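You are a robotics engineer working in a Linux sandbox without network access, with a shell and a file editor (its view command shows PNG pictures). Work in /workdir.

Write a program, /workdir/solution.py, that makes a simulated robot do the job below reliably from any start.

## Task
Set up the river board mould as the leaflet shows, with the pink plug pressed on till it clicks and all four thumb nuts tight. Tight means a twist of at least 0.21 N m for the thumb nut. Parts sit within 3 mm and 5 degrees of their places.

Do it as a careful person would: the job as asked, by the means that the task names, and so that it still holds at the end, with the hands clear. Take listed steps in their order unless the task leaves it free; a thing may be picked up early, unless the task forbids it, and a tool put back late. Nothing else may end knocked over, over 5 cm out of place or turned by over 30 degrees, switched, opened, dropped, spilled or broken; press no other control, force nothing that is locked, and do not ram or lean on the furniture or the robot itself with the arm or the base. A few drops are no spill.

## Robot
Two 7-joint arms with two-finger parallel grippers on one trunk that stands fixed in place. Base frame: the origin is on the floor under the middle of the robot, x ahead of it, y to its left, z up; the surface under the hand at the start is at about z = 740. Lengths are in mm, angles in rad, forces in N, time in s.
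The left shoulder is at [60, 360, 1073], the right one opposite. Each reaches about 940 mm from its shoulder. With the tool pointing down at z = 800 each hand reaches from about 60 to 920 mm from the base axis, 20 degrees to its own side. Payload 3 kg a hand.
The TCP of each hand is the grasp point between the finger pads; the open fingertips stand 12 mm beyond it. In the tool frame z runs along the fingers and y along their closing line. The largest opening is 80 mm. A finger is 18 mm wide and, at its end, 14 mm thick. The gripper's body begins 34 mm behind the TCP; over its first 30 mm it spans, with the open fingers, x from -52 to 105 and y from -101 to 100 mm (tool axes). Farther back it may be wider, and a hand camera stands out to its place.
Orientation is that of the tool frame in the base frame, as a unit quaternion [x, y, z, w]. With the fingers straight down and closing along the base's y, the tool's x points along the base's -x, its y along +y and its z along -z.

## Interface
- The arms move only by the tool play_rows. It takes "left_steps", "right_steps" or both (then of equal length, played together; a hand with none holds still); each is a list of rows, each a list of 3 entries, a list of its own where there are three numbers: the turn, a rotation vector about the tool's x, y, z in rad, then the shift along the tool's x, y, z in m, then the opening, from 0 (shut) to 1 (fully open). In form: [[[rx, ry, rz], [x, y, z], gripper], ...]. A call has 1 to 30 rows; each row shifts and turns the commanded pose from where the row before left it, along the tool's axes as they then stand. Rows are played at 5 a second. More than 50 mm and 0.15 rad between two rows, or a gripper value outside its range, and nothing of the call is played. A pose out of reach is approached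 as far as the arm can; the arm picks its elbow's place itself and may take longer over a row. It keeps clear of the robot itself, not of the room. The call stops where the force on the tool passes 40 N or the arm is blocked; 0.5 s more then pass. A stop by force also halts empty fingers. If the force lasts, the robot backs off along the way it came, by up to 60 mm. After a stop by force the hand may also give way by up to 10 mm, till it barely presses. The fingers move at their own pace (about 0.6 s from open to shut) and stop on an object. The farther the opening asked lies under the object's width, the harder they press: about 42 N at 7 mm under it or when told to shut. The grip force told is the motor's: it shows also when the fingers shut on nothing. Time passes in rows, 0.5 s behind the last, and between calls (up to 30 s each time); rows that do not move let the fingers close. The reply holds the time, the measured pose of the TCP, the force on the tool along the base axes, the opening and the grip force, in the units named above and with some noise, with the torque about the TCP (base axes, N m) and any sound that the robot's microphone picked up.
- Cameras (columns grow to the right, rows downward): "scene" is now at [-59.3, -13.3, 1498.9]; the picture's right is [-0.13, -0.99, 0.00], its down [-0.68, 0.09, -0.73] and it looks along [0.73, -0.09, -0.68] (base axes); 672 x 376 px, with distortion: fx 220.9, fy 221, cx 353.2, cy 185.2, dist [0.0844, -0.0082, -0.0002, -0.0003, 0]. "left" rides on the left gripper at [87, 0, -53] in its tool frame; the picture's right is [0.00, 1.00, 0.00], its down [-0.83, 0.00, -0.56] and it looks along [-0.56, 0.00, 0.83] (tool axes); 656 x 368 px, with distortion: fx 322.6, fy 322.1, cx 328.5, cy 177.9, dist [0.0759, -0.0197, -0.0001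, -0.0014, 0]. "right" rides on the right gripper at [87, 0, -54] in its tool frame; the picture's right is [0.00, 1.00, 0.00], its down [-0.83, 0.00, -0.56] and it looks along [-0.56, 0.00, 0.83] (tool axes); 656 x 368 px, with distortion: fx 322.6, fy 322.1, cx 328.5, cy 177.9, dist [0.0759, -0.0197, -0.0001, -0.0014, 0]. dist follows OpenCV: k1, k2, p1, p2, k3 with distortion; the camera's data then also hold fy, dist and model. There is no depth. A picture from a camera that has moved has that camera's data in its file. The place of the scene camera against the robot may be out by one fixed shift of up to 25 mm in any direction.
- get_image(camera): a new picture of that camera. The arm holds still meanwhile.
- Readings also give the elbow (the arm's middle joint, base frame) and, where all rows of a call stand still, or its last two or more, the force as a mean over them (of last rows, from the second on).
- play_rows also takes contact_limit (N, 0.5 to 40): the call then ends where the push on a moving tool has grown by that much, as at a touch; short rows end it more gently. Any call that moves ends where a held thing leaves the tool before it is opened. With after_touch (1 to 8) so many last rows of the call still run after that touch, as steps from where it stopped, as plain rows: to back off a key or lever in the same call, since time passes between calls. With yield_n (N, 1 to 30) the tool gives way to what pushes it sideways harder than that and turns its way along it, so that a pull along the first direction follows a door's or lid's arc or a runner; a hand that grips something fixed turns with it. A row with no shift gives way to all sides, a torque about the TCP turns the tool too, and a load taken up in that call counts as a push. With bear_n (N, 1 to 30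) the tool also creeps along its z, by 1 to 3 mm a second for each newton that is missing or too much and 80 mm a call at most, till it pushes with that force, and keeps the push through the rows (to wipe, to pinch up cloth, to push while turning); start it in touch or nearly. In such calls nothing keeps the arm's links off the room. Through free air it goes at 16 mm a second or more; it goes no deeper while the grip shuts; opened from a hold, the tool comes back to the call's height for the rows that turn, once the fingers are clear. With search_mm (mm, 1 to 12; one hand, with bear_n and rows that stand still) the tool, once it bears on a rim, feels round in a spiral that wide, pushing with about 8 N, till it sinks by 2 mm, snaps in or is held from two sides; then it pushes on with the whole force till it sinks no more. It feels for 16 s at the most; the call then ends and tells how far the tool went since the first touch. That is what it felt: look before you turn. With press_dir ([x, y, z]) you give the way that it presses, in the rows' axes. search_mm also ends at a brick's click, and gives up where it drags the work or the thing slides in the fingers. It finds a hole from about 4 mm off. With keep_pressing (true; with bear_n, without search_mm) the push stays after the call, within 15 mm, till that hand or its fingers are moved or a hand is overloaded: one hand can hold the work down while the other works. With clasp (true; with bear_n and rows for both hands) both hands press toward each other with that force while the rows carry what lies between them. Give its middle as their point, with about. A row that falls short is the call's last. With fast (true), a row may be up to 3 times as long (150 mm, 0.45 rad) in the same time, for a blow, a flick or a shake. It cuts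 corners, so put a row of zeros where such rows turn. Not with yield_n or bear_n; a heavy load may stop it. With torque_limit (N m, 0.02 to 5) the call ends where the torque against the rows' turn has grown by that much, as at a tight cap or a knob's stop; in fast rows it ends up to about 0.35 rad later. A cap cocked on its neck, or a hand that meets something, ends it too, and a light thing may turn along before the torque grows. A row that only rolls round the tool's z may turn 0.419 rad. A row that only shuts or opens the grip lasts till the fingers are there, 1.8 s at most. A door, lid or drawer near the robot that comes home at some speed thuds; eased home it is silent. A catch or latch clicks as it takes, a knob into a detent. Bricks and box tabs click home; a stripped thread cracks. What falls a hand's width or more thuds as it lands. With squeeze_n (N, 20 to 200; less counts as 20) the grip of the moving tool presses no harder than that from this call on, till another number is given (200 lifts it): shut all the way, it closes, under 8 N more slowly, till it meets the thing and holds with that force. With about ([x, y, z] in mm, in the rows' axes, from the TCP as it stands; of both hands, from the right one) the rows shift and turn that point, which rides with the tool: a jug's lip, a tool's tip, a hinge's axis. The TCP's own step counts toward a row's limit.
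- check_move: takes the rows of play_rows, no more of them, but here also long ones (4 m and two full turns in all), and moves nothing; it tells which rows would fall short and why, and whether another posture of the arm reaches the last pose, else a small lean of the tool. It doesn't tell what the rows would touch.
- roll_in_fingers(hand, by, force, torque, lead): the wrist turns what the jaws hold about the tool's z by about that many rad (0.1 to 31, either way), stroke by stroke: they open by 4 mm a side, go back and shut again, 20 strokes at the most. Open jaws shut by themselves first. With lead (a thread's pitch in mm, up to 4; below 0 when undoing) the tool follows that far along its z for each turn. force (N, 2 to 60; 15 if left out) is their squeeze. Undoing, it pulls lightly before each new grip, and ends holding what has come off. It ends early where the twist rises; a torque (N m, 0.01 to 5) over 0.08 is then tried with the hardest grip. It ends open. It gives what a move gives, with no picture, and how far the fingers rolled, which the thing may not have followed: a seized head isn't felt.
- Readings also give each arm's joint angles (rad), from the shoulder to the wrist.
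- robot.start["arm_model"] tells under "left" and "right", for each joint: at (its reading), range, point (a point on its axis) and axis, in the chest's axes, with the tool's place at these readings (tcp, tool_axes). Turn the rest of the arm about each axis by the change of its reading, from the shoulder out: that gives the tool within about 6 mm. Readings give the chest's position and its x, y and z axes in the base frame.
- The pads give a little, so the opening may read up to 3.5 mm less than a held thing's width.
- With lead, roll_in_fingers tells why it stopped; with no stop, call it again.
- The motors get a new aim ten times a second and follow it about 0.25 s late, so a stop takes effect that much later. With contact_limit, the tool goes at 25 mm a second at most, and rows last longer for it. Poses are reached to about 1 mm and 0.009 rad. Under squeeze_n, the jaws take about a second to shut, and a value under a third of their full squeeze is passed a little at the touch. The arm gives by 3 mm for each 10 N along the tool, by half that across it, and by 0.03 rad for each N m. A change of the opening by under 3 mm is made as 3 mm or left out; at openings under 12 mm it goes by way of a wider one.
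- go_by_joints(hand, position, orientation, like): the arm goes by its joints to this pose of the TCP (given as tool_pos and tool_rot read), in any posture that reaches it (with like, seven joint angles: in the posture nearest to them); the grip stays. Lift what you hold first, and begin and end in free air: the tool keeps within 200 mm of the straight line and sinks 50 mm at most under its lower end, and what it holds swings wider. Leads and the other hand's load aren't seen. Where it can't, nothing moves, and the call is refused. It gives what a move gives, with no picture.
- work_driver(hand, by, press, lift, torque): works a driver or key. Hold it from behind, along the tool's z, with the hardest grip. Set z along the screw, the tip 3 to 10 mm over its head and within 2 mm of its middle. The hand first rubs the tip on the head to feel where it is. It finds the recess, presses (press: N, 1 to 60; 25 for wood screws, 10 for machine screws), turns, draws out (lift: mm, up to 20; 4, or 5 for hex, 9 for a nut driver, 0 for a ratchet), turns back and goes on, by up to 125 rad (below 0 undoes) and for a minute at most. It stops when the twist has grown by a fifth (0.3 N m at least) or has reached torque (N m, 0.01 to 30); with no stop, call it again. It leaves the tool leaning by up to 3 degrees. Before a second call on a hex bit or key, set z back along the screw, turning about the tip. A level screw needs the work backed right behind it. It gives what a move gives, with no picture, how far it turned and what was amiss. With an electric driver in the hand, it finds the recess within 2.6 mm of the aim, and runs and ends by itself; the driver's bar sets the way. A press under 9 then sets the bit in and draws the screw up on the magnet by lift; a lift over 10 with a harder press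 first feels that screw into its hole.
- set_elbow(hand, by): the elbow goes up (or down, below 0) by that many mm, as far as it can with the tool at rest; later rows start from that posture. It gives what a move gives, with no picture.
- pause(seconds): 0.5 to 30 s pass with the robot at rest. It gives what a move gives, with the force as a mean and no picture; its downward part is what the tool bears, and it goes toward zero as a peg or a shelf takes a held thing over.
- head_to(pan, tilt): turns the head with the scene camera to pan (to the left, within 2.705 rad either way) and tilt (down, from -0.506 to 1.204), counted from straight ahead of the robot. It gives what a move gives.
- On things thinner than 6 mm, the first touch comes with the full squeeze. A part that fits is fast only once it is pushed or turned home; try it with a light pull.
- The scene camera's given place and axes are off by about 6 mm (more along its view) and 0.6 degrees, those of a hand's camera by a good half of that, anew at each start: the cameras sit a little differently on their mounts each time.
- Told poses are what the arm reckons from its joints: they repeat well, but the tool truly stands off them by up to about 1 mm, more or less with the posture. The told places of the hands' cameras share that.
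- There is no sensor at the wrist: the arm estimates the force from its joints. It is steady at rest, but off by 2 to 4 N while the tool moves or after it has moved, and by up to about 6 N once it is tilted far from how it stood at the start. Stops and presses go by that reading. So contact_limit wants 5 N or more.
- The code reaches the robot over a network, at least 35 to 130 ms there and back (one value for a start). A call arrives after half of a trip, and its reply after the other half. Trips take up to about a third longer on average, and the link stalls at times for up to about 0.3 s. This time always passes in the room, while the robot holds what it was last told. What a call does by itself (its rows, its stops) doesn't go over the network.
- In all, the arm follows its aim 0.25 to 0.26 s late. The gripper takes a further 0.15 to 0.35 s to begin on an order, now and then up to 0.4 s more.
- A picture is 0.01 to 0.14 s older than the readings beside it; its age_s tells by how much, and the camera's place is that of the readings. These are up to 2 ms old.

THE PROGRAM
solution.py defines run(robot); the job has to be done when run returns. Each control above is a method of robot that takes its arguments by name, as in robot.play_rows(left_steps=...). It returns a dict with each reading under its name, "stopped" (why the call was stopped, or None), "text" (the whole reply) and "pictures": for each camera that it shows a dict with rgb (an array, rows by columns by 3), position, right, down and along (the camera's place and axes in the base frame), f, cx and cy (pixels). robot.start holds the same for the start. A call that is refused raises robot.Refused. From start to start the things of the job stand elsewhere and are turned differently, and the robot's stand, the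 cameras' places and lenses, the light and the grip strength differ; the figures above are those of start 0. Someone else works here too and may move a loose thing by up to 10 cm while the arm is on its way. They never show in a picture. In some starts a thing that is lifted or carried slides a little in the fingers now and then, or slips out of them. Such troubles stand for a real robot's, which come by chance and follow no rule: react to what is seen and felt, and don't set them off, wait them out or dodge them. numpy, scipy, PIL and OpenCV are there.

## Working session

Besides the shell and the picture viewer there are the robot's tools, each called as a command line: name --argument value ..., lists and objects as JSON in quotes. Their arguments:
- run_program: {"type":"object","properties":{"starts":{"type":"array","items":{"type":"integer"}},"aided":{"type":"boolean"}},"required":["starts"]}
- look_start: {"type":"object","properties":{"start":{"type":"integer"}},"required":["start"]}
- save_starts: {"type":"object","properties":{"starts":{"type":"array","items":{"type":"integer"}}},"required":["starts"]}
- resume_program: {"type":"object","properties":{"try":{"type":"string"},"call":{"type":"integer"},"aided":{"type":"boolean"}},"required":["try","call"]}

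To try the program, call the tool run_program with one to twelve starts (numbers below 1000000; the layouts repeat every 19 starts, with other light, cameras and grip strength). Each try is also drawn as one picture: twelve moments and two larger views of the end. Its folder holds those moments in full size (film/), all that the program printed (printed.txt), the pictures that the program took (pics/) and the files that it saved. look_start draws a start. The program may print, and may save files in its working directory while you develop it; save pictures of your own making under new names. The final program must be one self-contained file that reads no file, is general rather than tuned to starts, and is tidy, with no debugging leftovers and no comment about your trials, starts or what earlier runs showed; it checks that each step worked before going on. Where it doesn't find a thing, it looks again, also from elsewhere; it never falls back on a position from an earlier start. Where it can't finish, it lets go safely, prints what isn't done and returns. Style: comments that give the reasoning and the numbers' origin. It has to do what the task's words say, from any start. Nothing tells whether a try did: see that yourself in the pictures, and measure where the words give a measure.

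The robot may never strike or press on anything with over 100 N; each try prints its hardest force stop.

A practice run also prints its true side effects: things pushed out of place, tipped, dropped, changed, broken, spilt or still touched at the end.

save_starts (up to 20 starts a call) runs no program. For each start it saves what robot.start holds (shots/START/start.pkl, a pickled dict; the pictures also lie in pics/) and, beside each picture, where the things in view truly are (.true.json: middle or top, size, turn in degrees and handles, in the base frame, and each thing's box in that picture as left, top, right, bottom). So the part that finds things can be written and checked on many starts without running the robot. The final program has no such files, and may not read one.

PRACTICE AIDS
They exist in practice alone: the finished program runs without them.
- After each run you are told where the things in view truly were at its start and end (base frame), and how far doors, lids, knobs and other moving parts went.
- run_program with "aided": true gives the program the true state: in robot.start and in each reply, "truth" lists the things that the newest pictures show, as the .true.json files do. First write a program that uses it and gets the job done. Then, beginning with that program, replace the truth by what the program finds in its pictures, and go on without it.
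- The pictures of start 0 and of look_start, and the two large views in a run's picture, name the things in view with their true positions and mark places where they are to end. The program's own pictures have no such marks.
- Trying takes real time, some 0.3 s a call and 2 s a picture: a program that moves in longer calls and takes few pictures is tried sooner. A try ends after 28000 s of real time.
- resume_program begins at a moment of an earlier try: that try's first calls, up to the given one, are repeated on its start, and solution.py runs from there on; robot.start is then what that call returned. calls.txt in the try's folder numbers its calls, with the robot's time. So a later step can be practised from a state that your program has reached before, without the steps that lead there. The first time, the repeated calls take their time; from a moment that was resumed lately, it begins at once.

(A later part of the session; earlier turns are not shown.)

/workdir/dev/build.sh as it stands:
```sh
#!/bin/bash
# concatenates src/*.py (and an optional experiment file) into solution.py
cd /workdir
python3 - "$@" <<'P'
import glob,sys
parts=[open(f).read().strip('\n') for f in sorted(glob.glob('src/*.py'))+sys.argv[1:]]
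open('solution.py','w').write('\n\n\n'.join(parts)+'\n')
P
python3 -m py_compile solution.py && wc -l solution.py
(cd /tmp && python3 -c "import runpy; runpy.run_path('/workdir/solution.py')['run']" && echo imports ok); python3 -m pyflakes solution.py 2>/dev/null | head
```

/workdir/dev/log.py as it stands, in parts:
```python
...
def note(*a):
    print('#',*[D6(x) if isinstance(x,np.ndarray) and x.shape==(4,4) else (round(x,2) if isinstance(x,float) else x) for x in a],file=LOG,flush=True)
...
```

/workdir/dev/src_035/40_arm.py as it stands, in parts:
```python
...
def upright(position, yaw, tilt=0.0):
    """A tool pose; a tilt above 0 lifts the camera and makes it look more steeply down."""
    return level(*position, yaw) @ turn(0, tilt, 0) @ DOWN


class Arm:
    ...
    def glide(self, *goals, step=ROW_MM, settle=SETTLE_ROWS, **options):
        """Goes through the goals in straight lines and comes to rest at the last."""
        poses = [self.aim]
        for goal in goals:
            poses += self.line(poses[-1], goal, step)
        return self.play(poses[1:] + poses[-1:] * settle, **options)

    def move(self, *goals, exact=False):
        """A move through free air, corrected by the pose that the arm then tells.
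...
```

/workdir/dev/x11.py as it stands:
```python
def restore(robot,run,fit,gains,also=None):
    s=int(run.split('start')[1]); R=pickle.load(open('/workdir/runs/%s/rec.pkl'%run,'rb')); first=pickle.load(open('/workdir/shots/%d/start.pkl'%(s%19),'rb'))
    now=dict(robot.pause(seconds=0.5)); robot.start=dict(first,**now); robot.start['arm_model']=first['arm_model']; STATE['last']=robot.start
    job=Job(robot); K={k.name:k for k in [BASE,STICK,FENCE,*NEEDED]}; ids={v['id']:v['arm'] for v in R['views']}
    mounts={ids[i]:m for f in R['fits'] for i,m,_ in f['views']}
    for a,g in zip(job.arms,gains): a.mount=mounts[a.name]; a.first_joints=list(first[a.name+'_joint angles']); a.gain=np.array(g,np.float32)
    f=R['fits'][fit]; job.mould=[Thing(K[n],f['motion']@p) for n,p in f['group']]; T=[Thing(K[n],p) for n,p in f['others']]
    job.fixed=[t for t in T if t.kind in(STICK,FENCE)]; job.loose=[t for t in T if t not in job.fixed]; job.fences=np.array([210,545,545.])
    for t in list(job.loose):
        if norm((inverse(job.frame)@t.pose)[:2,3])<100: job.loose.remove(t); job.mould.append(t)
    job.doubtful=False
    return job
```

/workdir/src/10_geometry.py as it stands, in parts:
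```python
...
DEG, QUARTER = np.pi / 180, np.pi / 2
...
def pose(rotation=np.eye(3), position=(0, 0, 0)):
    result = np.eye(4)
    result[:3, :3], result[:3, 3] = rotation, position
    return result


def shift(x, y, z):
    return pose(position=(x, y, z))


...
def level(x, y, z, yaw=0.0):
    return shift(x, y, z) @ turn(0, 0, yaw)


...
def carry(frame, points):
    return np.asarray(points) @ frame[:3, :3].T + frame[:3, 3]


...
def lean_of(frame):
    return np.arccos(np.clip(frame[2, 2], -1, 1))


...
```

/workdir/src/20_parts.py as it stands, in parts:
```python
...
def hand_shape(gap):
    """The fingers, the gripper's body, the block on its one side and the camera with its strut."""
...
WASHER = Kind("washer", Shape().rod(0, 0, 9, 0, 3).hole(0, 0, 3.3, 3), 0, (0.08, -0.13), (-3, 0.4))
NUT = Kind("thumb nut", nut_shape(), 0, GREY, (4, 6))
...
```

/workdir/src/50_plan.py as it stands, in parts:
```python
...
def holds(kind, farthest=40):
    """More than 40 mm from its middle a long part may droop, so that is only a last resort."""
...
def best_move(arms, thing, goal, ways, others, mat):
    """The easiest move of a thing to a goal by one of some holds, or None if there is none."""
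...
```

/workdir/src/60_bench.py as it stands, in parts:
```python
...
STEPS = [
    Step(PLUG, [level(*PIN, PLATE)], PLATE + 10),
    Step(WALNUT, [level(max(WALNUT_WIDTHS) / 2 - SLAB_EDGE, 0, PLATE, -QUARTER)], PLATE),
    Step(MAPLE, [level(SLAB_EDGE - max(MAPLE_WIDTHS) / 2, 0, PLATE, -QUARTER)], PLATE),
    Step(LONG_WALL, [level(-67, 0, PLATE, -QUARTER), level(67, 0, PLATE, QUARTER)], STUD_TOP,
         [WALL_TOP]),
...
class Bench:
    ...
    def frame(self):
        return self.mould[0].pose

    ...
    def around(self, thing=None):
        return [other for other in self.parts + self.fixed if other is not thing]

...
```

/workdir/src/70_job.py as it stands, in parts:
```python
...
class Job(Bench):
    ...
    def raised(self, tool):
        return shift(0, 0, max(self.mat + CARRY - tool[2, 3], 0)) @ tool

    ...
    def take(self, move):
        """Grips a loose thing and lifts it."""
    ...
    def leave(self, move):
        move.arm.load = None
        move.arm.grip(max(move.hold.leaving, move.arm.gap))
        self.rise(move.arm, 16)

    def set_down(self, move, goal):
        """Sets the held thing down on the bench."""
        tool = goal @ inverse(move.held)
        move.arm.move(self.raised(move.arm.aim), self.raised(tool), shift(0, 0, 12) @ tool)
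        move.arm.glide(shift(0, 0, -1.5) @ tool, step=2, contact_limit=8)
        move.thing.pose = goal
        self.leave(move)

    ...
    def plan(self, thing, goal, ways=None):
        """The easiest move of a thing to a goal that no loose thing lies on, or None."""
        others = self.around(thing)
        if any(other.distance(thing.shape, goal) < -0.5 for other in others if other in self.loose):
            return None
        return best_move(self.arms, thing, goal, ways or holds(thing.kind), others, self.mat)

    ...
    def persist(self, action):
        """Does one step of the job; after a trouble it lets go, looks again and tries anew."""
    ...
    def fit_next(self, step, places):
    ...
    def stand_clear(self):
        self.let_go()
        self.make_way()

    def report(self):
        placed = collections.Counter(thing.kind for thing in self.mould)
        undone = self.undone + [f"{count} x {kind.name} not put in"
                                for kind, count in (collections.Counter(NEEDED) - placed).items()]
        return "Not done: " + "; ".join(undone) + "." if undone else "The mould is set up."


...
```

```bash
cd /workdir; sed -n 1,270p src/70_job.py
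```

```text
# ---------------------------------------------------------------- the job

PITCH = 1.0                 # of the studs' M6 thread
SAG = 0.4                   # in coming down, a hand drifts this much away from the robot
# No stud or groove guides these parts. They may lie off by so much along and, at their ends,
# across: a slab has to leave room for the walls, and a block keep half of its 3 mm for the bar,
# which shifts it a little.
LEEWAY = {WALNUT: (1.7, 1.5), MAPLE: (1.7, 1.5), BLOCK: (1.5, 1.5)}
TIGHT = 0.3                 # N m: the 0.21 asked, and a margin for the arm's rough sense of twist


class Job(Bench):
    def __init__(self, robot):
        super().__init__(robot)
        self.undone = []
        self.doubtful = True                # whether things have to be looked for

    def raised(self, tool):
        return shift(0, 0, max(self.mat + CARRY - tool[2, 3], 0)) @ tool

    def rise(self, arm, slowly):
        """Goes straight up to the carrying height, the first so many mm gently."""
        clear = shift(0, 0, slowly) @ arm.aim
        top = self.raised(clear)
        poses = arm.line(arm.aim, clear, 8) + arm.line(clear, top, 20)
        stopped = arm.play(poses + [top] * SETTLE_ROWS)
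        if stopped:
            raise Trouble(f"the {arm.name} hand could not rise: {stopped}")

    # -- taking

    def lose(self, thing, what_happened):
        """Forgets where a thing seemed to lie, so that the next look has to find it anew."""
        self.loose.remove(thing)
        raise Trouble(f"{what_happened} {thing.kind.name}")

    def approach(self, move):
        """Looks at a loose thing from high up and from close by; returns the tool's pose on it."""
        arm, thing = move.arm, move.thing
        self.make_way(arm)
        arm.opening = move.hold.taking
        for near, doubt in (False, 4), (True, 1.5):
            tool = thing.pose @ move.grasp
            arm.move(shift(0, 0, 28) @ tool if near else self.raised(tool))
            fit = Fit([thing], [arm.look()], self.around(), lying(thing.kind, doubt, 1))
            if not plain(fit, thing.kind):
                raise Trouble(f"the {thing.kind.name} is not where it was")
            thing.pose = move.origin = fit.pose
        return thing.pose @ move.grasp

    def take(self, move):
        """Grips a loose thing and lifts it."""
        arm, tool = move.arm, self.approach(move)
        if arm.glide(tool, step=4, contact_limit=10):
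            if arm.tool[2, 3] > tool[2, 3] + 1.5:
                self.lose(move.thing, "the fingers met something beside the")
            arm.aim = shift(0, 0, 0.5) @ arm.tool
        arm.grip(0)
        if not move.hold.holding(arm.gap):
            self.lose(move.thing, "the fingers missed the")
        # The pads centre and square it; only its place between them is as it was seen.
        miss = to_twist(inverse(arm.tool) @ tool)
        move.held = from_twist(miss * [1, 0, 1, 0, 1, 0]) @ inverse(move.grasp)
        arm.load = move
        self.rise(arm, 40)
        self.see_in_hand(move, arm.look())

    def see_in_hand(self, move, view):
        """Corrects where the thing sits in the fingers.

        It may have slid or swivelled between the pads. One picture tells depth poorly, so that is
        believed only where it explains clearly more of the edges than a thing that sits still.
        """
        arm, kind = move.arm, move.thing.kind
        model = Thing(SQUEEZED_PLUG if kind is PLUG else kind, arm.tool @ move.held)
        units = np.array([1, 1, 1, DEG, DEG, DEG if kind.period else 1e-6])
        still, slid = (Fit([model], [view], [], units * spread, arm.tool)
                       for spread in ([0.2, 0.3, 0.2, 0.3, 0.15, 0.4], [3, 0.6, 2, 0.5, 3, 2]))
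        fit = slid if slid.support > still.support + (0.12 if kind.period else 0.3) else still
        move.thing.pose, move.held = fit.pose, inverse(arm.tool) @ fit.pose
        view.riders.append((model.shape, move.held))

    # -- placing

    def find_mould(self, views, near, held=None):
        """Moves the mould to where some views show it, judged near one pose on it."""
        near = shift(*near[:3, 3])
        spread = [1.5, 1.5, 0.5, 0.03 * DEG, 0.03 * DEG, 0.4 * DEG]
        fit = Fit(self.mould, views, self.around(held), spread, near)
        if fit.support < 0.55:
            raise Trouble("the mould is not where it was")
        self.move_mould(near @ level(*fit.twist[:2], 0, fit.twist[5]) @ inverse(near))
        return fit

    def sight(self, move, tool):
        """A pose near the tool's from which the held thing hides least of the base."""
        def doubt(offset):
            trial = copy.copy(move.arm.view)
            trial.tool = self.raised(tool @ shift(*offset, 0))
            if move.arm.strain(trial.tool) >= 1:
                return np.inf
            edges = Profiles(trial, self.mould[0], self.around(move.thing), 1)
            rate = edges.twist_rate(tool @ move.held)
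            weights = np.array([1, 1, 0, 0, 0, norm(move.thing.kind.size[:2]) ** 2 / 4])
            prior = np.diag(np.array([2, 2, 0.5, 1e-3, 1e-3, 0.01]) ** -2)
            return weights @ np.diag(inverse(rate.T @ rate + prior))

        offsets = itertools.product((0, 35), (-50, 0, 50))
        return self.raised(tool @ shift(*min(offsets, key=doubt), 0))

    def in_grooves(self, goal, fit):
        """An end wall's goal, moved to where the long walls' grooves are; these walls have play."""
        ends = [min(carry(where, [[x, 7, 0] for x in (GROOVE, -GROOVE)]),
                    key=lambda end: norm(end - goal[:3, 3]))
                for thing, where in zip(self.mould, fit.poses) if thing.kind is LONG_WALL]
        x, y, _ = ends[1] - ends[0]
        return (shift(*np.mean(ends, axis=0)[:2] - goal[:2, 3], 0) @ goal
                @ turn(0, 0, wrap(np.arctan2(y, x) - yaw_of(goal), np.pi)))

    def aim_at(self, move, rise):
        """Brings the held thing just over its seat; returns the tool pose that puts it there.

        The last look shows both in one picture, so that the arm's own errors drop out.
        """
        arm, seat, views = move.arm, move.seat, []
        for near in (False, True):
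            tool = self.frame @ seat @ inverse(move.held)
            if near:
                arm.move(self.raised(tool), shift(0, 0, rise + 9) @ tool)
            else:
                arm.move(self.raised(arm.aim), self.sight(move, tool))
            views.append(arm.look())
            self.see_in_hand(move, views[-1])
            fit = self.find_mould(views, self.frame @ seat, move.thing)
        goal = self.frame @ seat
        if move.thing.kind is END_WALL:
            goal = self.in_grooves(goal, fit)
        tool = goal @ inverse(move.held)
        if move.hold.drop:                  # lower than planned, the fingertips would drag things
            tool[2, 3] = max(tool[2, 3], (goal @ move.grasp)[2, 3])
        return tool

    def lower(self, arm, tool, rise, ledges, enough, beyond):
        """Lowers the hand to a pose and a little beyond, and tells whether it came low enough.

        It wiggles over each ledge, and wherever else the part catches. A part that stops just
        short is pressed: it may touch with one end, and then rights itself in the fingers.
        """
        def height():
            return arm.tool[2, 3] - tool[2, 3]

        arm.move(shift(0, 0, rise + 3.5) @ tool, exact=True)
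        while True:
            stop = max([ledge + 1 for ledge in ledges if ledge < height()], default=-beyond)
            arm.glide(shift(0, 0, stop) @ tool, step=1.5, settle=1, contact_limit=8)
            before = height()
            if before > enough:
                arm.wiggle(4)
            if height() <= enough or height() > before - 2.3:
                break
        if enough < height() < 6:
            arm.glide(shift(0, 0, -5) @ tool, step=1, contact_limit=14)
        return height() <= enough

    def leave(self, move):
        move.arm.load = None
        move.arm.grip(max(move.hold.leaving, move.arm.gap))
        self.rise(move.arm, 16)

    def set_down(self, move, goal):
        """Sets the held thing down on the bench."""
        tool = goal @ inverse(move.held)
        move.arm.move(self.raised(move.arm.aim), self.raised(tool), shift(0, 0, 12) @ tool)
        move.arm.glide(shift(0, 0, -1.5) @ tool, step=2, contact_limit=8)
        move.thing.pose = goal
        self.leave(move)

    def press_plug(self, arm, tool):
        """A push fit takes up to 30 N, and the arm gives by 0.3 mm for each N; 4.5 mm are spare."""
        for limit in (28, 36):
            if not arm.snapped:
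                arm.glide(shift(0, 0, -4.5 - 0.3 * limit) @ tool, step=1, contact_limit=limit)
        if not arm.snapped:
            raise Trouble("the plug did not click")

    def tighten(self, move):
        """Runs a nut that rests on its thread down and tightens it; tells whether it is tight.

        The hand first lets go and centres on the stud, or it would swing the mould about. A twist
        that rises before the nut can be down is a bad start: it is turned back and started again.
        """
        arm = move.arm
        arm.load = None
        tool = self.frame @ move.seat @ move.grasp
        left = arm.tool[2, 3] - (self.frame @ move.seat @ inverse(move.held))[2, 3]
        arm.grip(move.hold.leaving)
        arm.move(shift(0, 0, left) @ tool, exact=True)
        for _ in range(8):
            reply = arm.roll(31, lead=PITCH, torque=TIGHT)
            if "hold nothing" in (reply["stopped"] or ""):
                raise Trouble("the thumb nut is not on its stud")
            left -= PITCH * reply["fingers rolled"] / (2 * np.pi)
            tight = "rose to the torque" in (reply["stopped"] or "")
            if tight and left < 2.5:
                return True
            if tight:
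                left += PITCH * abs(arm.roll(-7, lead=-PITCH)["fingers rolled"]) / (2 * np.pi)
            if left < -5:
                break
        return False

    def overlook(self, arm, yaw=0.0):
        view = arm.look_at(carry(self.frame, [0, 0, SLAB_TOP]), 250, yaw, 10 * DEG)
        self.find_mould([view], self.frame)
        return view

    def lies_at(self, thing, place, view):
        """Measures where a thing has come to lie, and tells whether that is near enough its place.

        What sits on studs or in grooves only has to be there.
        """
        kind, limits = thing.kind, LEEWAY.get(thing.kind)
        spread = lying(kind, 2.5, 1.5, 0.3) if limits else lying(kind, 0.6, 0.4, 0.3)
        fit = Fit([Thing(kind, self.frame @ place)], [view], self.around(thing), spread)
        thing.pose = fit.pose
        x, y, _, _, _, yaw = abs(fit.twist)
        off = x, y + yaw * kind.size[0] / 2
        return plain(fit, kind) and (not limits or all(np.less(off, limits)))

    def fit_part(self, move, step, place):
        arm, thing, kind = move.arm, move.thing, step.kind
        move.seat = inverse(self.frame) @ shift(-SAG * (kind in LEEWAY), 0, 0) @ move.goal
        rise, *ledges = np.array([step.entry, *step.ledges]) - move.seat[2, 3]
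        self.take(move)
        arm.snapped = False
        for _ in range(3):
            tool = self.aim_at(move, rise)
            # A nut stops on its thread and the plug at its catch. A part should just touch its
            # seat: let go in the air it hops aside, and pressed it is dragged as the arm gives.
            enough = {NUT: rise - 3.5, PLUG: 4}.get(kind, 2.5)
            if self.lower(arm, tool, rise, ledges, enough, 0 if move.hold.drop else 1.6):
                break
        else:
            raise Trouble(f"the {kind.name} would not go in")
        if kind.period:
            arm.centre(self.frame @ move.seat @ inverse(move.held))
        if kind is PLUG:
            self.press_plug(arm, tool)
        if kind is NUT and not self.tighten(move):
            self.undone.append("a thumb nut is not tight")
        self.leave(move)
        thing.pose = self.frame @ place
        # The round parts were felt to go onto their pin or stud, and cannot lie elsewhere.
        if kind.period and not self.lies_at(thing, place, self.overlook(arm)):
            raise Trouble(f"the {kind.name} lies off its place")
        self.loose.remove(thing)
        self.mould.append(thing)

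    def block_shows(self, place, out):
        """Whether, from right above a bar, its block's yellow shows so many mm beside it."""
        bar = self.frame @ place
        view = self.arm_near(bar).look_at(bar[:3, 3], 200, wrap(yaw_of(bar), np.pi), 10 * DEG)
        self.find_mould([view], bar)
        lines = [[(x, side * (BLOCK.size[1] / 2 + out), 0) for x in range(-48, 49, 4)]
                 for side in (-1, 1)]
        _, green, blue = view.sample(view.project(carry(self.frame @ place, lines))).T + 5
        yellow = np.log(blue / green) < (BLOCK.hue[1] + MAPLE.hue[1]) / 2
        return yellow.sum() > 3             # more than a speck

    def square_block(self, place):
```

```bash
cd /workdir; sed -n 271,520p src/70_job.py
```

```text
        """Laying a bar may shift the block under it; a grip round both lines them up again."""
        for _ in range(2):
            if not self.block_shows(place, 2):
                return
            block = Thing(STRAY_BLOCK, self.frame @ place @ shift(0, 0, -BLOCK.size[2]))
            move = self.can_lift(block)
            if not move:
                return
            arm, tool = move.arm, block.pose @ move.grasp
            self.make_way(arm)
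            arm.opening = move.hold.taking
            arm.move(self.raised(tool), shift(0, 0, 28) @ tool, exact=True)
            if not arm.glide(tool, step=4, contact_limit=10):
                arm.centre(tool)
                arm.grip(0)
            self.leave(move)

    # -- choosing

    def plan(self, thing, goal, ways=None):
        """The easiest move of a thing to a goal that no loose thing lies on, or None."""
        others = self.around(thing)
        if any(other.distance(thing.shape, goal) < -0.5 for other in others if other in self.loose):
            return None
        return best_move(self.arms, thing, goal, ways or holds(thing.kind), others, self.mat)

    def plan_fitting(self, thing, goal):
        """A nut is turned about the tool's axis, so the hand that puts it on has to be upright."""
        return self.plan(thing, goal, [hold for hold in holds(thing.kind)
                                       if thing.kind is not NUT or not hold.tilt])

    def can_lift(self, thing, ways=None):
        return best_move(self.arms, thing, thing.pose, ways or holds(thing.kind),
                         self.around(thing), self.mat)

    def choose(self, kind, places):
        """A part, its place's number and its move (None if it needs more than one).

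        Parts and places are paired as a whole, so that no part is left with a place out of reach.
        """
        parts = [thing for thing in self.loose if thing.kind is kind]
        if not parts:
            raise Trouble(f"no {kind.name} is to be seen")
        goals = [self.frame @ place for place in places]
        moves = [[self.plan_fitting(thing, goal) for goal in goals] for thing in parts]
        costs = np.array([[move.cost if move else 10 for move in row] for row in moves])
        i, j = min(zip(*linear_sum_assignment(costs)), key=lambda pair: costs[pair])
        return parts[i], j, moves[i][j]

    def vacant(self, thing, spot, room):
        return all(other.distance(thing.shape, spot) > room for other in self.around(thing))

    def set_aside(self, thing, goal, ways=None):
        """Moves a thing to a free spot by the mould, from which a hand can take it to a goal."""
        options = []
        grid = itertools.product(range(*ON_THE_MAT, 30), range(-260, 261, 40), thing.kind.facings)
        for x, y, yaw in grid:
            spot = self.frame @ level(x, y, 0, yaw)
            if self.vacant(thing, spot, 10):
                with supposed(thing, spot):
                    onward = self.plan_fitting(thing, goal)
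                there = onward and self.plan(thing, spot, ways)
                if there:
                    options.append((there.cost + onward.cost, there))
        if not options:
            raise Trouble(f"there is no place to set the {thing.kind.name} down")
        move = min(options, key=lambda option: option[0])[1]
        self.take(move)
        self.set_down(move, move.goal)
        thing.pose = shift(0, 0, -move.hold.drop) @ thing.pose

    def best_drag(self, thing, near):
        """The easiest drag of one of the near things that leaves room to lift a thing, or None.

        Walls and the plug would topple. A drag is rough, so it goes 6 mm farther than it has to.
        """
        few = [hold for hold in holds(thing.kind) if hold.x % 20 == 0 or thing.kind is WASHER]
        low = [other for other in near
               if other.kind.size[2] < 25 and abs(other.pose[2, 3] - self.mat) < 3]
        options = []
        for other, way in itertools.product(low, circle(0, 0, 1, 8)):
            for length in range(12, 100, 8):
                short, spot = (shift(*way * far, 0) @ other.pose for far in (length - 6, length))
                if not self.vacant(other, spot, 4):
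                    break
                with supposed(other, short):
                    lift = self.can_lift(thing, few)
                if lift and ON_THE_MAT[0] < (inverse(self.frame) @ spot)[0, 3] < ON_THE_MAT[1]:
                    with supposed(other, spot):
                        lift = self.can_lift(thing, few)
                    drag = lift and self.plan(other, spot, touches(other.kind))
                    if drag:
                        options.append((lift.cost + drag.cost + length / 40, drag))
                        break
        return min(options, key=lambda option: option[0], default=(0, None))[1]

    def drag(self, move):
        """Bears on a thing with the shut fingers, which cling to it better than the mat does."""
        arm, tool = move.arm, self.approach(move)
        arm.glide(shift(0, 0, -HOVER - 3) @ tool, step=2, contact_limit=6)
        arm.play([arm.aim] * 4, bear_n=6)
        goal = shift(*(move.goal - move.thing.pose)[:2, 3], 0) @ arm.aim
        arm.glide(goal, step=3, settle=0, bear_n=6)
        self.rise(arm, 16)

    def push_over(self, thing):
        """Tips a part off its rim onto its underside. A washer may fall either way.

        The shut fingers start 6 mm off its face, above its middle, and push 10 mm: twice as far
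        as a nut has to be tipped before it falls.
        """
        radius, options = thing.kind.size[0] / 2, []
        for side in (1, -1) if thing.kind is WASHER else (1,):
            out = side * unit(thing.pose[:3, 2] * [1, 1, 0])
            face = carry(thing.pose, [0, 0, thing.kind.size[2] * (side > 0)]) + 0.4 * radius * UP
            if not self.vacant(thing, shift(*-2 * radius * out) @ thing.pose, 0):
                continue
            for arm, quarters, tilt in itertools.product(self.arms, range(4), TILTS[1:-1]):
                hand = upright(face, np.arctan2(out[1], out[0]) + quarters * QUARTER, tilt)
                hand = hand @ shift(0, 0, -TIP)
                behind = dot(face - carry(hand, FINGERTIPS), out).max()
                ends = [shift(*(behind + far) * out) @ hand for far in (6, -10)]
                strain = arm.strain(np.array(ends + [self.raised(ends[0])])).max()
                if (strain < 1 and has_room(ends[0], 0, self.around(), self.mat)
                        and has_room(ends[1], 0, self.around(thing), self.mat)):
                    options.append((strain + abs(tilt) / (15 * DEG), arm, ends))
        if not options:
            raise Trouble(f"no hand can lay the {thing.kind.name} flat")
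        _, arm, (start, end) = min(options, key=lambda option: option[0])
        self.make_way(arm)
        arm.opening = 0
        arm.move(self.raised(start), shift(0, 0, 28) @ start)
        if not arm.glide(start, step=4, contact_limit=8):
            arm.glide(end, step=2, contact_limit=8)
        self.rise(arm, 16)
        self.loose.remove(thing)
        self.survey_again()

    def make_room(self, thing, goal):
        """Frees a thing that is hemmed in: by a drag, a hold near its end or moving a neighbour."""
        gaps = {other: other.distance(thing.shape, thing.pose) for other in self.loose}
        near = sorted((other for other in gaps if gaps[other] < FAR), key=gaps.get)
        move, near_its_end = self.best_drag(thing, near), holds(thing.kind, 65)
        if move:
            self.drag(move)
            self.survey_again()
        elif self.can_lift(thing, near_its_end):
            self.set_aside(thing, goal, near_its_end)
        else:
            neighbour = next(filter(self.can_lift, near), None)
            if neighbour is None:
                raise Trouble(f"no hand can take hold of the {thing.kind.name}")
            self.set_aside(neighbour, neighbour.pose)

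    # -- the whole

    def let_go(self):
        """Puts back what a hand holds, and brings the hands up."""
        for arm in self.arms:
            move, arm.load, arm.aim = arm.load, None, arm.tool
            if move and arm.opening == 0 and move.hold.holding(arm.gap):
                self.rise(arm, 16)
                self.set_down(move, move.origin)
            elif arm.tool[2, 3] < self.mat + CARRY - 5:
                if arm.opening == 0:
                    arm.grip(arm.gap + LEAVING)
                self.rise(arm, 16)

    def persist(self, action):
        """Does one step of the job; after a trouble it lets go, looks again and tries anew."""
        for tries_left in reversed(range(7)):
            try:
                if self.doubtful:
                    self.let_go()
                    if self.fences is None:
                        self.survey()
                    else:
                        self.survey_again()
                    self.doubtful = False
                return action()
            except Trouble as trouble:
                if not tries_left:
                    raise
                print(f"Trying again: {trouble}.")
                self.doubtful = True

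    def fit_next(self, step, places):
        for _ in range(4):
            thing, number, move = self.choose(step.kind, places)
            if lean_of(thing.pose) > 60 * DEG:
                self.push_over(thing)
            elif move:
                self.fit_part(move, step, places[number])
                del places[number]
                return
            elif self.can_lift(thing):
                self.set_aside(thing, self.frame @ places[number])
            else:
                self.make_room(thing, self.frame @ places[number])
        raise Trouble(f"no hand can bring the {step.kind.name} to its place")

    def inspect(self):
        """A last look at the whole, from two sides; bars and nuts hide the blocks and washers."""
        if any(self.block_shows(place, 3) for place in BAR_PLACES):
            self.undone.append("a press block sticks out from under its bar")
        arm = self.arm_near(self.frame)
        views = [self.overlook(arm, yaw * DEG) for yaw in (-60, 60)]
        for thing in self.mould[1:]:
            fit = Fit([thing], views, self.around(), lying(thing.kind, 0.8, 0.4, 0.3))
            if thing.kind not in (BLOCK, WASHER) and not plain(fit, thing.kind):
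                self.undone.append(f"the {thing.kind.name} is no longer in its place")

    def work(self):
        for step in STEPS:
            places = list(step.places)
            while places:
                self.persist(lambda: self.fit_next(step, places))
            if step.kind is BAR:
                for place in BAR_PLACES:
                    self.persist(lambda: self.square_block(place))
        self.persist(self.inspect)

    def stand_clear(self):
        self.let_go()
        self.make_way()

    def report(self):
        placed = collections.Counter(thing.kind for thing in self.mould)
        undone = self.undone + [f"{count} x {kind.name} not put in"
                                for kind, count in (collections.Counter(NEEDED) - placed).items()]
        return "Not done: " + "; ".join(undone) + "." if undone else "The mould is set up."


def run(robot):
    job = Job(robot)
    for stage in job.work, job.stand_clear:
        try:
            stage()
        except (Trouble, robot.Refused) as trouble:
            job.undone.append(str(trouble))
    print(job.report())
```

```bash
cd /workdir; sed -i 's/onrim(job,0,-280,200)/onrim(job,0,-280,140)/' dev/x12.py; dev/build.sh dev/log.py dev/x3.py dev/x11.py dev/x12.py; cat dev/x3.py
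```

```text
1925 solution.py
imports ok
def off(arm,tool): return pose(tool[:3,:3]) @ inverse(tool) @ arm.tool @ inverse(pose(tool[:3,:3]))
def stock(s,r):
    note('stock %.0fs'%STATE['dt'],s.frame,{k.name:s.missing(k) for k in NEEDED if s.missing(k)},*[inverse(MOUNT)@a.mount for a in s.arms])
    note('  ',*[t.kind.name[:4]+str(np.rint(D6(inverse(s.frame)@t.pose)[[0,1,2,5]]).astype(int).tolist()).replace(' ','') for t in s.loose+s.fixed])
wrapm(Bench,'survey',after=stock,quiet=True); wrapm(Bench,'survey_again',after=stock,quiet=True)
wrapm(Job,'fit_part',before=lambda s,m,st,p:note('====',m.thing.kind.name,(inverse(s.frame)@m.thing.pose)[:2,3].round(),'->',p[:2,3],m.arm.name,m.hold.tool[:3,3],m.arm.heading(m.goal@m.grasp)/DEG,time.time()-T0))
wrapm(Job,'set_aside',before=lambda s,t,g,*c:note("==== STAGE",t.kind.name,len(c)),after=lambda s,r,t,g,*c:note('staged',inverse(s.frame)@t.pose,STATE['dt']))
wrapm(Job,'lower',after=lambda s,r,a,tool,rise,*b:note('lowered',r,'rise',rise,off(a,tool)))
def _w0(s,d): STATE['w']=s.tool
wrapm(Arm,'wiggle',before=_w0,after=lambda s,r,d:note('wiggle at',STATE['w'][2,3]-752,'moved',s.tool[:3,3]-STATE['w'][:3,3]))
wrapm(Job,'press_plug',after=lambda s,r,a,tool:note('pressed',off(a,tool)))
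wrapm(Job,'see_in_hand',after=lambda s,r,m,v,*a:note('held',m.held@m.grasp,'sup %.2f %.2f'%tuple(STATE['sups'][-2:])))
wrapm(Job,'lies_at',after=lambda s,r,t,p,v:note('checked',r,t.kind.name,inverse(s.frame@p)@t.pose,'sup %.2f'%STATE['sups'][-1]))
wrapm(Job,'tighten',after=lambda s,r,m:note('tight',r,s.frame))
wrapm(Job,'drag',before=lambda s,m:note('==== DRAG',m.thing.kind.name,inverse(s.frame)@m.origin,inverse(s.frame)@m.goal,m.arm.name,m.arm.heading(m.goal@m.grasp)/DEG))
wrapm(Bench,'balance_colours',after=lambda s,r,v:note('gains',*[a.gain for a in s.arms]))
for n in('choose','let_go','take','make_room','set_down','inspect'): wrapm(Job,n)
_run=run; T0=time.time()
def run(robot):
    try: _run(Logged(robot))
    except Exception:
        import traceback; traceback.print_exc(file=LOG); raise
    finally: note('END',time.time()-T0); dump()
def _bs(s,r,p,out):
    v=s.arms[int((s.frame@p)[1,3]>0)].view; P=[]
    for side in(-1,1):
        g=np.array([[(x,side*(12+o),0) for x in range(-48,49,4)] for o in(0,1,2,3,4,5)]); _,gr,bl=np.moveaxis(v.sample(v.project(carry(s.frame@p,g)))+5,-1,0)
        P.append((np.log(bl/gr)<-.87).sum(axis=1))
    note('shows',r,p[1,3],out,*P)
wrapm(Job,'block_shows',after=_bs)
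wrapm(Job,'push_over',before=lambda s,t:note('==== PUSH',t.kind.name,(inverse(s.frame)@t.pose)[:3,3],t.pose[:3,2]))
```

resume_program --try "035_start63" --call 353

```text
start 63: the program ran to its end; ended at 740 s after 11 calls; force stops 0; side effects: none; picture: runs/039_start63/film.png
truly, at the start (base frame, mm): mould base middle [732.0, -133.0, 792.0], turned -92.0 degrees; long wall middle [782.0, 51.0, 770.0], turned 178.0 degrees; end wall middle [856.0, 178.0, 770.0], turned -92.0 degrees; walnut slab middle [759.0, 115.0, 762.0], turned -2.0 degrees; press block middle [706.0, 183.0, 760.0], turned -92.0 degrees; clamp bar middle [833.0, 234.0, 765.0], turned -92.0 degrees; long wall middle [771.0, -320.0, 770.0], turned -2.0 degrees; end wall middle [837.0, -451.0, 770.0], turned -92.0 degrees; maple slab middle [744.0, -383.0, 762.0], turned 178.0 degrees; press block middle [687.0, -447.0, 760.0], turned -92.0 degrees; clamp bar middle [811.0, -506.0, 765.0], turned -92.0 degrees; thick washer middle [800.0, 293.0, 761.0], turned -92.0 degrees; thick washer middle [865.0, 291.0, 761.0], turned -92.0 degrees; thick washer middle [774.0, -563.0, 761.0], turned -92.0 degrees; thick washer middle [839.0, -565.0, 761.0], turned -92.0 degrees; thumb nut middle [705.0, 240.0, 760.0], turned -2.0 degrees
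truly, at the end (base frame, mm): mould base middle [732.0, -133.0, 792.0], turned -92.0 degrees; long wall middle [664.0, -130.0, 790.0], turned -91.0 degrees; end wall middle [735.0, -17.0, 790.0], turned -92.0 degrees; walnut slab middle [697.0, -133.0, 782.0], turned -92.0 degrees; press block middle [732.0, -78.0, 800.0], turned -92.0 degrees; clamp bar middle [733.0, -78.0, 813.0], turned -91.0 degrees; long wall middle [799.0, -134.0, 790.0], turned 88.0 degrees; end wall middle [728.0, -249.0, 790.0], turned -92.0 degrees; maple slab middle [767.0, -135.0, 782.0], turned 88.0 degrees; press block middle [730.0, -189.0, 800.0], turned -92.0 degrees; clamp bar middle [729.0, -188.0, 813.0], turned -92.0 degrees; thick washer middle [800.0, 293.0, 761.0], turned -92.0 degrees; thick washer middle [865.0, 291.0, 761.0], turned -92.0 degrees; thick washer middle [759.0, -404.0, 753.0], turned -19.0 degrees; thick washer middle [839.0, -565.0, 761.0], turned -92.0 degrees; thumb nut middle [705.0, 240.0, 760.0], turned -2.0 degrees
Not done: the part slipped out of the right hand; 4 x washer not put in; 4 x thumb nut not put in.
```

```bash
cd /workdir; cat > dev/x12.py <<'E'
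def onrim(job,x,y,yaw):
    nut=min((t for t in job.loose if t.kind is NUT and lean_of(t.pose)<.5),key=lambda t:t.pose[1,3]*(1 if y<0 else -1))
    m=best_move(job.arms,nut,nut.pose,[h for h in holds(NUT) if abs(h.tilt+25*DEG)<.01],job.around(nut),job.mat); job.take(m); a=m.arm
    tool=upright(carry(job.frame,[x,y,100]),yaw*DEG,50*DEG); a.move(job.raised(a.aim),job.raised(tool))
    low=carry(tool@m.held,NUT.shape.skin)[:,2].min(); tool=shift(0,0,job.mat+.5-low)@tool
    note('room',carry(tool,hand_shape(33).skin)[:,2].min()-job.mat); tool=shift(0,0,max(0,job.mat+1-carry(tool,hand_shape(33).skin)[:,2].min()))@tool
    a.move(shift(0,0,15)@tool); a.glide(tool,step=2,contact_limit=8); job.leave(m); job.doubtful=True
def _run(robot):
    job=restore(robot,'035_start63',135,([1.02,1.03,1.04],[1.15,1.16,1.16]))
    try:
        def w0():
            w=min((t for t in job.loose if t.kind is WASHER),key=lambda t:t.pose[1,3]+t.pose[0,3]); m=job.plan(w,job.frame@level(25,-179,0)); job.take(m); job.set_down(m,m.goal)
        job.persist(w0)
        job.doubtful=True
        for step in STEPS[-2:]:
            places=list(step.places)
            if step.kind is NUT:
                job.persist(lambda: onrim(job,0,-280,140)); job.persist(lambda: onrim(job,-20,230,-130))
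            while places: job.persist(lambda: job.fit_next(step,places))
        job.persist(job.inspect)
    except Trouble as e: job.undone.append(str(e))
    job.stand_clear(); print(job.report())
E
dev/build.sh dev/log.py dev/x3.py dev/x11.py dev/x12.py
```

```text
1927 solution.py
imports ok
```

resume_program --try "035_start63" --call 353

```text
start 63: the program ran to its end; ended at 2272 s after 414 calls; force stops 0; side effects: none; picture: runs/040_start63/film.png
truly, at the start (base frame, mm): mould base middle [732.0, -133.0, 792.0], turned -92.0 degrees; long wall middle [782.0, 51.0, 770.0], turned 178.0 degrees; end wall middle [856.0, 178.0, 770.0], turned -92.0 degrees; walnut slab middle [759.0, 115.0, 762.0], turned -2.0 degrees; press block middle [706.0, 183.0, 760.0], turned -92.0 degrees; clamp bar middle [833.0, 234.0, 765.0], turned -92.0 degrees; long wall middle [771.0, -320.0, 770.0], turned -2.0 degrees; end wall middle [837.0, -451.0, 770.0], turned -92.0 degrees; maple slab middle [744.0, -383.0, 762.0], turned 178.0 degrees; press block middle [687.0, -447.0, 760.0], turned -92.0 degrees; clamp bar middle [811.0, -506.0, 765.0], turned -92.0 degrees; thick washer middle [800.0, 293.0, 761.0], turned -92.0 degrees; thick washer middle [865.0, 291.0, 761.0], turned -92.0 degrees; thick washer middle [774.0, -563.0, 761.0], turned -92.0 degrees; thick washer middle [839.0, -565.0, 761.0], turned -92.0 degrees; thumb nut middle [705.0, 240.0, 760.0], turned -2.0 degrees
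truly, at the end (base frame, mm): mould base middle [728.0, -133.0, 792.0], turned -92.0 degrees; long wall middle [660.0, -131.0, 790.0], turned -91.0 degrees; end wall middle [731.0, -18.0, 790.0], turned -92.0 degrees; walnut slab middle [693.0, -133.0, 782.0], turned -91.0 degrees; press block middle [728.0, -78.0, 800.0], turned -92.0 degrees; clamp bar middle [728.0, -79.0, 813.0], turned -91.0 degrees; long wall middle [795.0, -135.0, 790.0], turned 89.0 degrees; end wall middle [725.0, -249.0, 790.0], turned -92.0 degrees; maple slab middle [763.0, -135.0, 782.0], turned 89.0 degrees; press block middle [726.0, -189.0, 800.0], turned -92.0 degrees; clamp bar middle [726.0, -189.0, 813.0], turned -92.0 degrees; thick washer middle [662.0, -77.0, 819.0], turned 171.0 degrees; thick washer middle [660.0, -186.0, 819.0], turned -136.0 degrees; thick washer middle [793.0, -191.0, 819.0], turned -59.0 degrees; thick washer middle [796.0, -81.0, 819.0], turned -61.0 degrees; thumb nut middle [662.0, -77.0, 829.0], turned -46.0 degrees
Trying again: the part slipped out of the left hand.
Trying again: the fingers missed the washer.
The mould is set up.
```

```bash
cd /workdir; grep -nE "PUSH|room|stock|STAGE|DRAG|====|Trouble|!!" runs/040_start63/log.txt | cut -c1-220; grep -A1 "stock" runs/040_start63/log.txt | grep -v stock | cut -c1-400
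```

```text
34:# stock 20s [ 731.73 -132.08  752.56    0.     -0.     -1.63] {} [-0.36  0.99 -3.73 -0.   -0.   -0.18] [ 4.09  1.42  3.18 -0.18  0.15 -0.33]
36:# ==== washer [ 56. 428.] -> [-67.  55.] left [0. 0. 9.] [-31.63   0.    -0.  ] 37.03
62:# stock 21s [ 731.54 -132.15  752.56    0.      0.     -1.71] {} [-0.36  0.99 -3.73 -0.   -0.   -0.18] [ 4.09  1.42  3.18 -0.18  0.15 -0.33]
64:# ==== washer [ 55. 427.] -> [-67.  55.] left [0. 0. 9.] [-31.71   0.     0.  ] 67.41
98:# ==== washer [  25. -178.] -> [ 67. -55.] right [ 0.   0.  12.4] [13.41 -0.   -0.  ] 94.39
125:# stock 21s [ 731.54 -132.11  752.56    0.      0.     -1.68] {} [-0.36  0.99 -3.73 -0.   -0.   -0.18] [ 4.09  1.42  3.18 -0.18  0.15 -0.33]
127:# ==== washer [  25. -178.] -> [ 67. -55.] right [ 0.   0.  12.4] [13.32 -0.   -0.  ] 123.83
162:# ==== washer [121. 427.] -> [-67. -55.] left [-1.9   0.    8.59] [-46.67  -0.   -15.  ] 149.43
198:# ==== washer [ 120. -429.] -> [67. 55.] right [-1.9   0.    8.59] [ 13.34   0.   -15.  ] 175.43
248:# room 4.42
285:# stock 75s [ 731.16 -132.12  752.56    0.      0.     -1.78] {} [-0.36  0.99 -3.73 -0.   -0.   -0.18] [ 4.09  1.42  3.18 -0.18  0.15 -0.33]
301:# room 3.56
338:# stock 70s [ 731.5  -132.05  752.56    0.      0.     -1.71] {} [-0.36  0.99 -3.73 -0.   -0.   -0.18] [ 4.09  1.42  3.18 -0.18  0.15 -0.33]
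340:# ==== thumb nut [ -38. -372.] -> [ 67. -55.] right [ 0.  0. 16.] [13.29 -0.    0.  ] 405.89
387:# ==== thumb nut [-38. 372.] -> [-67.  55.] left [ 0.  0. 16.] [-31.76  -0.    -0.  ] 716.22
426:# ==== PUSH thumb nut [   9.77 -285.66   14.12] [-0.78  0.63 -0.  ]
449:# stock 26s [ 729.48 -133.25  752.56    0.      0.     -1.55] {} [-0.36  0.99 -3.73 -0.   -0.   -0.18] [ 4.09  1.42  3.18 -0.18  0.15 -0.33]
451:# ==== thumb nut [  17. -292.] -> [-67. -55.] right [ 0.  0. 16.] [13.45  0.    0.  ] 1049.57
491:# ==== PUSH thumb nut [-10.57 239.03  13.71] [-0.66 -0.75  0.  ]
512:# stock 23s [ 728.54 -132.89  752.56    0.      0.     -1.89] {} [-0.36  0.99 -3.73 -0.   -0.   -0.18] [ 4.09  1.42  3.18 -0.18  0.15 -0.33]
514:# ==== STAGE thumb nut 0
533:# ==== thumb nut [-50. 180.] -> [67. 55.] right [ 0.  0. 16.] [28.11  0.    0.  ] 1367.18
#    thum[-15,431,0,0] thum[-38,371,0,0] thum[-39,-372,0,0] thum[-16,-431,-1,0] wash[24,-180,4,105] wash[120,-428,8,0] wash[121,427,8,0] wash[56,428,9,0] stic[51,370,0,90] stic[131,370,0,90] stic[49,-371,0,90] stic[129,-371,0,90] stic[53,-429,0,0] stic[118,-429,0,0] stic[120,428,0,0] stic[55,428,0,0] fenc[210,0,0,0] fenc[0,545,0,90] fenc[0,-545,0,-90]
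--
#    thum[-15,431,0,0] thum[-38,372,1,0] thum[-38,-372,0,0] thum[-15,-431,0,0] wash[25,-179,3,105] wash[120,-428,8,0] wash[120,428,8,0] wash[55,427,9,0] stic[50,370,0,90] stic[130,370,0,90] stic[50,-371,0,90] stic[130,-371,0,90] stic[54,-429,0,0] stic[119,-429,0,0] stic[119,428,0,0] stic[54,428,0,0] fenc[210,0,0,0] fenc[0,545,0,90] fenc[0,-545,0,-90]
--
#    thum[-15,431,0,0] thum[-38,372,0,0] thum[-38,-372,0,0] thum[-15,-431,-1,0] wash[120,-428,8,0] wash[120,427,8,0] wash[25,-178,0,0] stic[50,370,0,90] stic[130,370,0,90] stic[50,-371,0,90] stic[130,-371,0,90] stic[54,-429,0,0] stic[119,-429,0,0] stic[119,428,0,0] stic[54,428,0,0] fenc[210,0,0,0] fenc[0,545,0,90] fenc[0,-545,0,-90]
--
#    thum[-15,431,0,0] thum[-38,372,0,0] thum[-38,-372,-1,0] thum[8,-287,14,106] stic[50,370,0,90] stic[130,370,0,90] stic[51,-371,0,90] stic[131,-371,0,90] stic[55,-429,0,0] stic[120,-429,0,0] stic[119,428,0,0] stic[54,428,0,0] fenc[210,0,0,0] fenc[0,545,0,90] fenc[0,-545,0,-90]
--
#    thum[-38,372,0,0] thum[-38,-372,0,0] thum[8,-287,14,106] thum[-14,239,14,-97] stic[50,370,0,90] stic[130,370,0,90] stic[50,-371,0,90] stic[130,-371,0,90] stic[54,-429,0,0] stic[119,-429,0,0] stic[119,428,0,0] stic[54,428,0,0] fenc[210,0,0,0] fenc[0,545,0,90] fenc[0,-545,0,-90]
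--
#    thum[-11,240,14,-97] thum[17,-292,0,0] stic[53,371,0,90] stic[133,371,0,90] stic[51,-370,0,90] stic[131,-370,0,90] stic[55,-428,0,0] stic[120,-428,0,0] stic[122,429,0,0] stic[57,429,0,0] fenc[210,0,0,0] fenc[0,545,0,90] fenc[0,-545,0,-90]
--
#    thum[-7,250,0,0] stic[52,371,0,90] stic[132,372,0,90] stic[54,-370,0,90] stic[134,-370,0,90] stic[58,-428,0,0] stic[124,-428,0,0] stic[121,430,0,0] stic[56,429,0,0] fenc[210,0,0,0] fenc[0,545,0,90] fenc[0,-545,0,-90]
```

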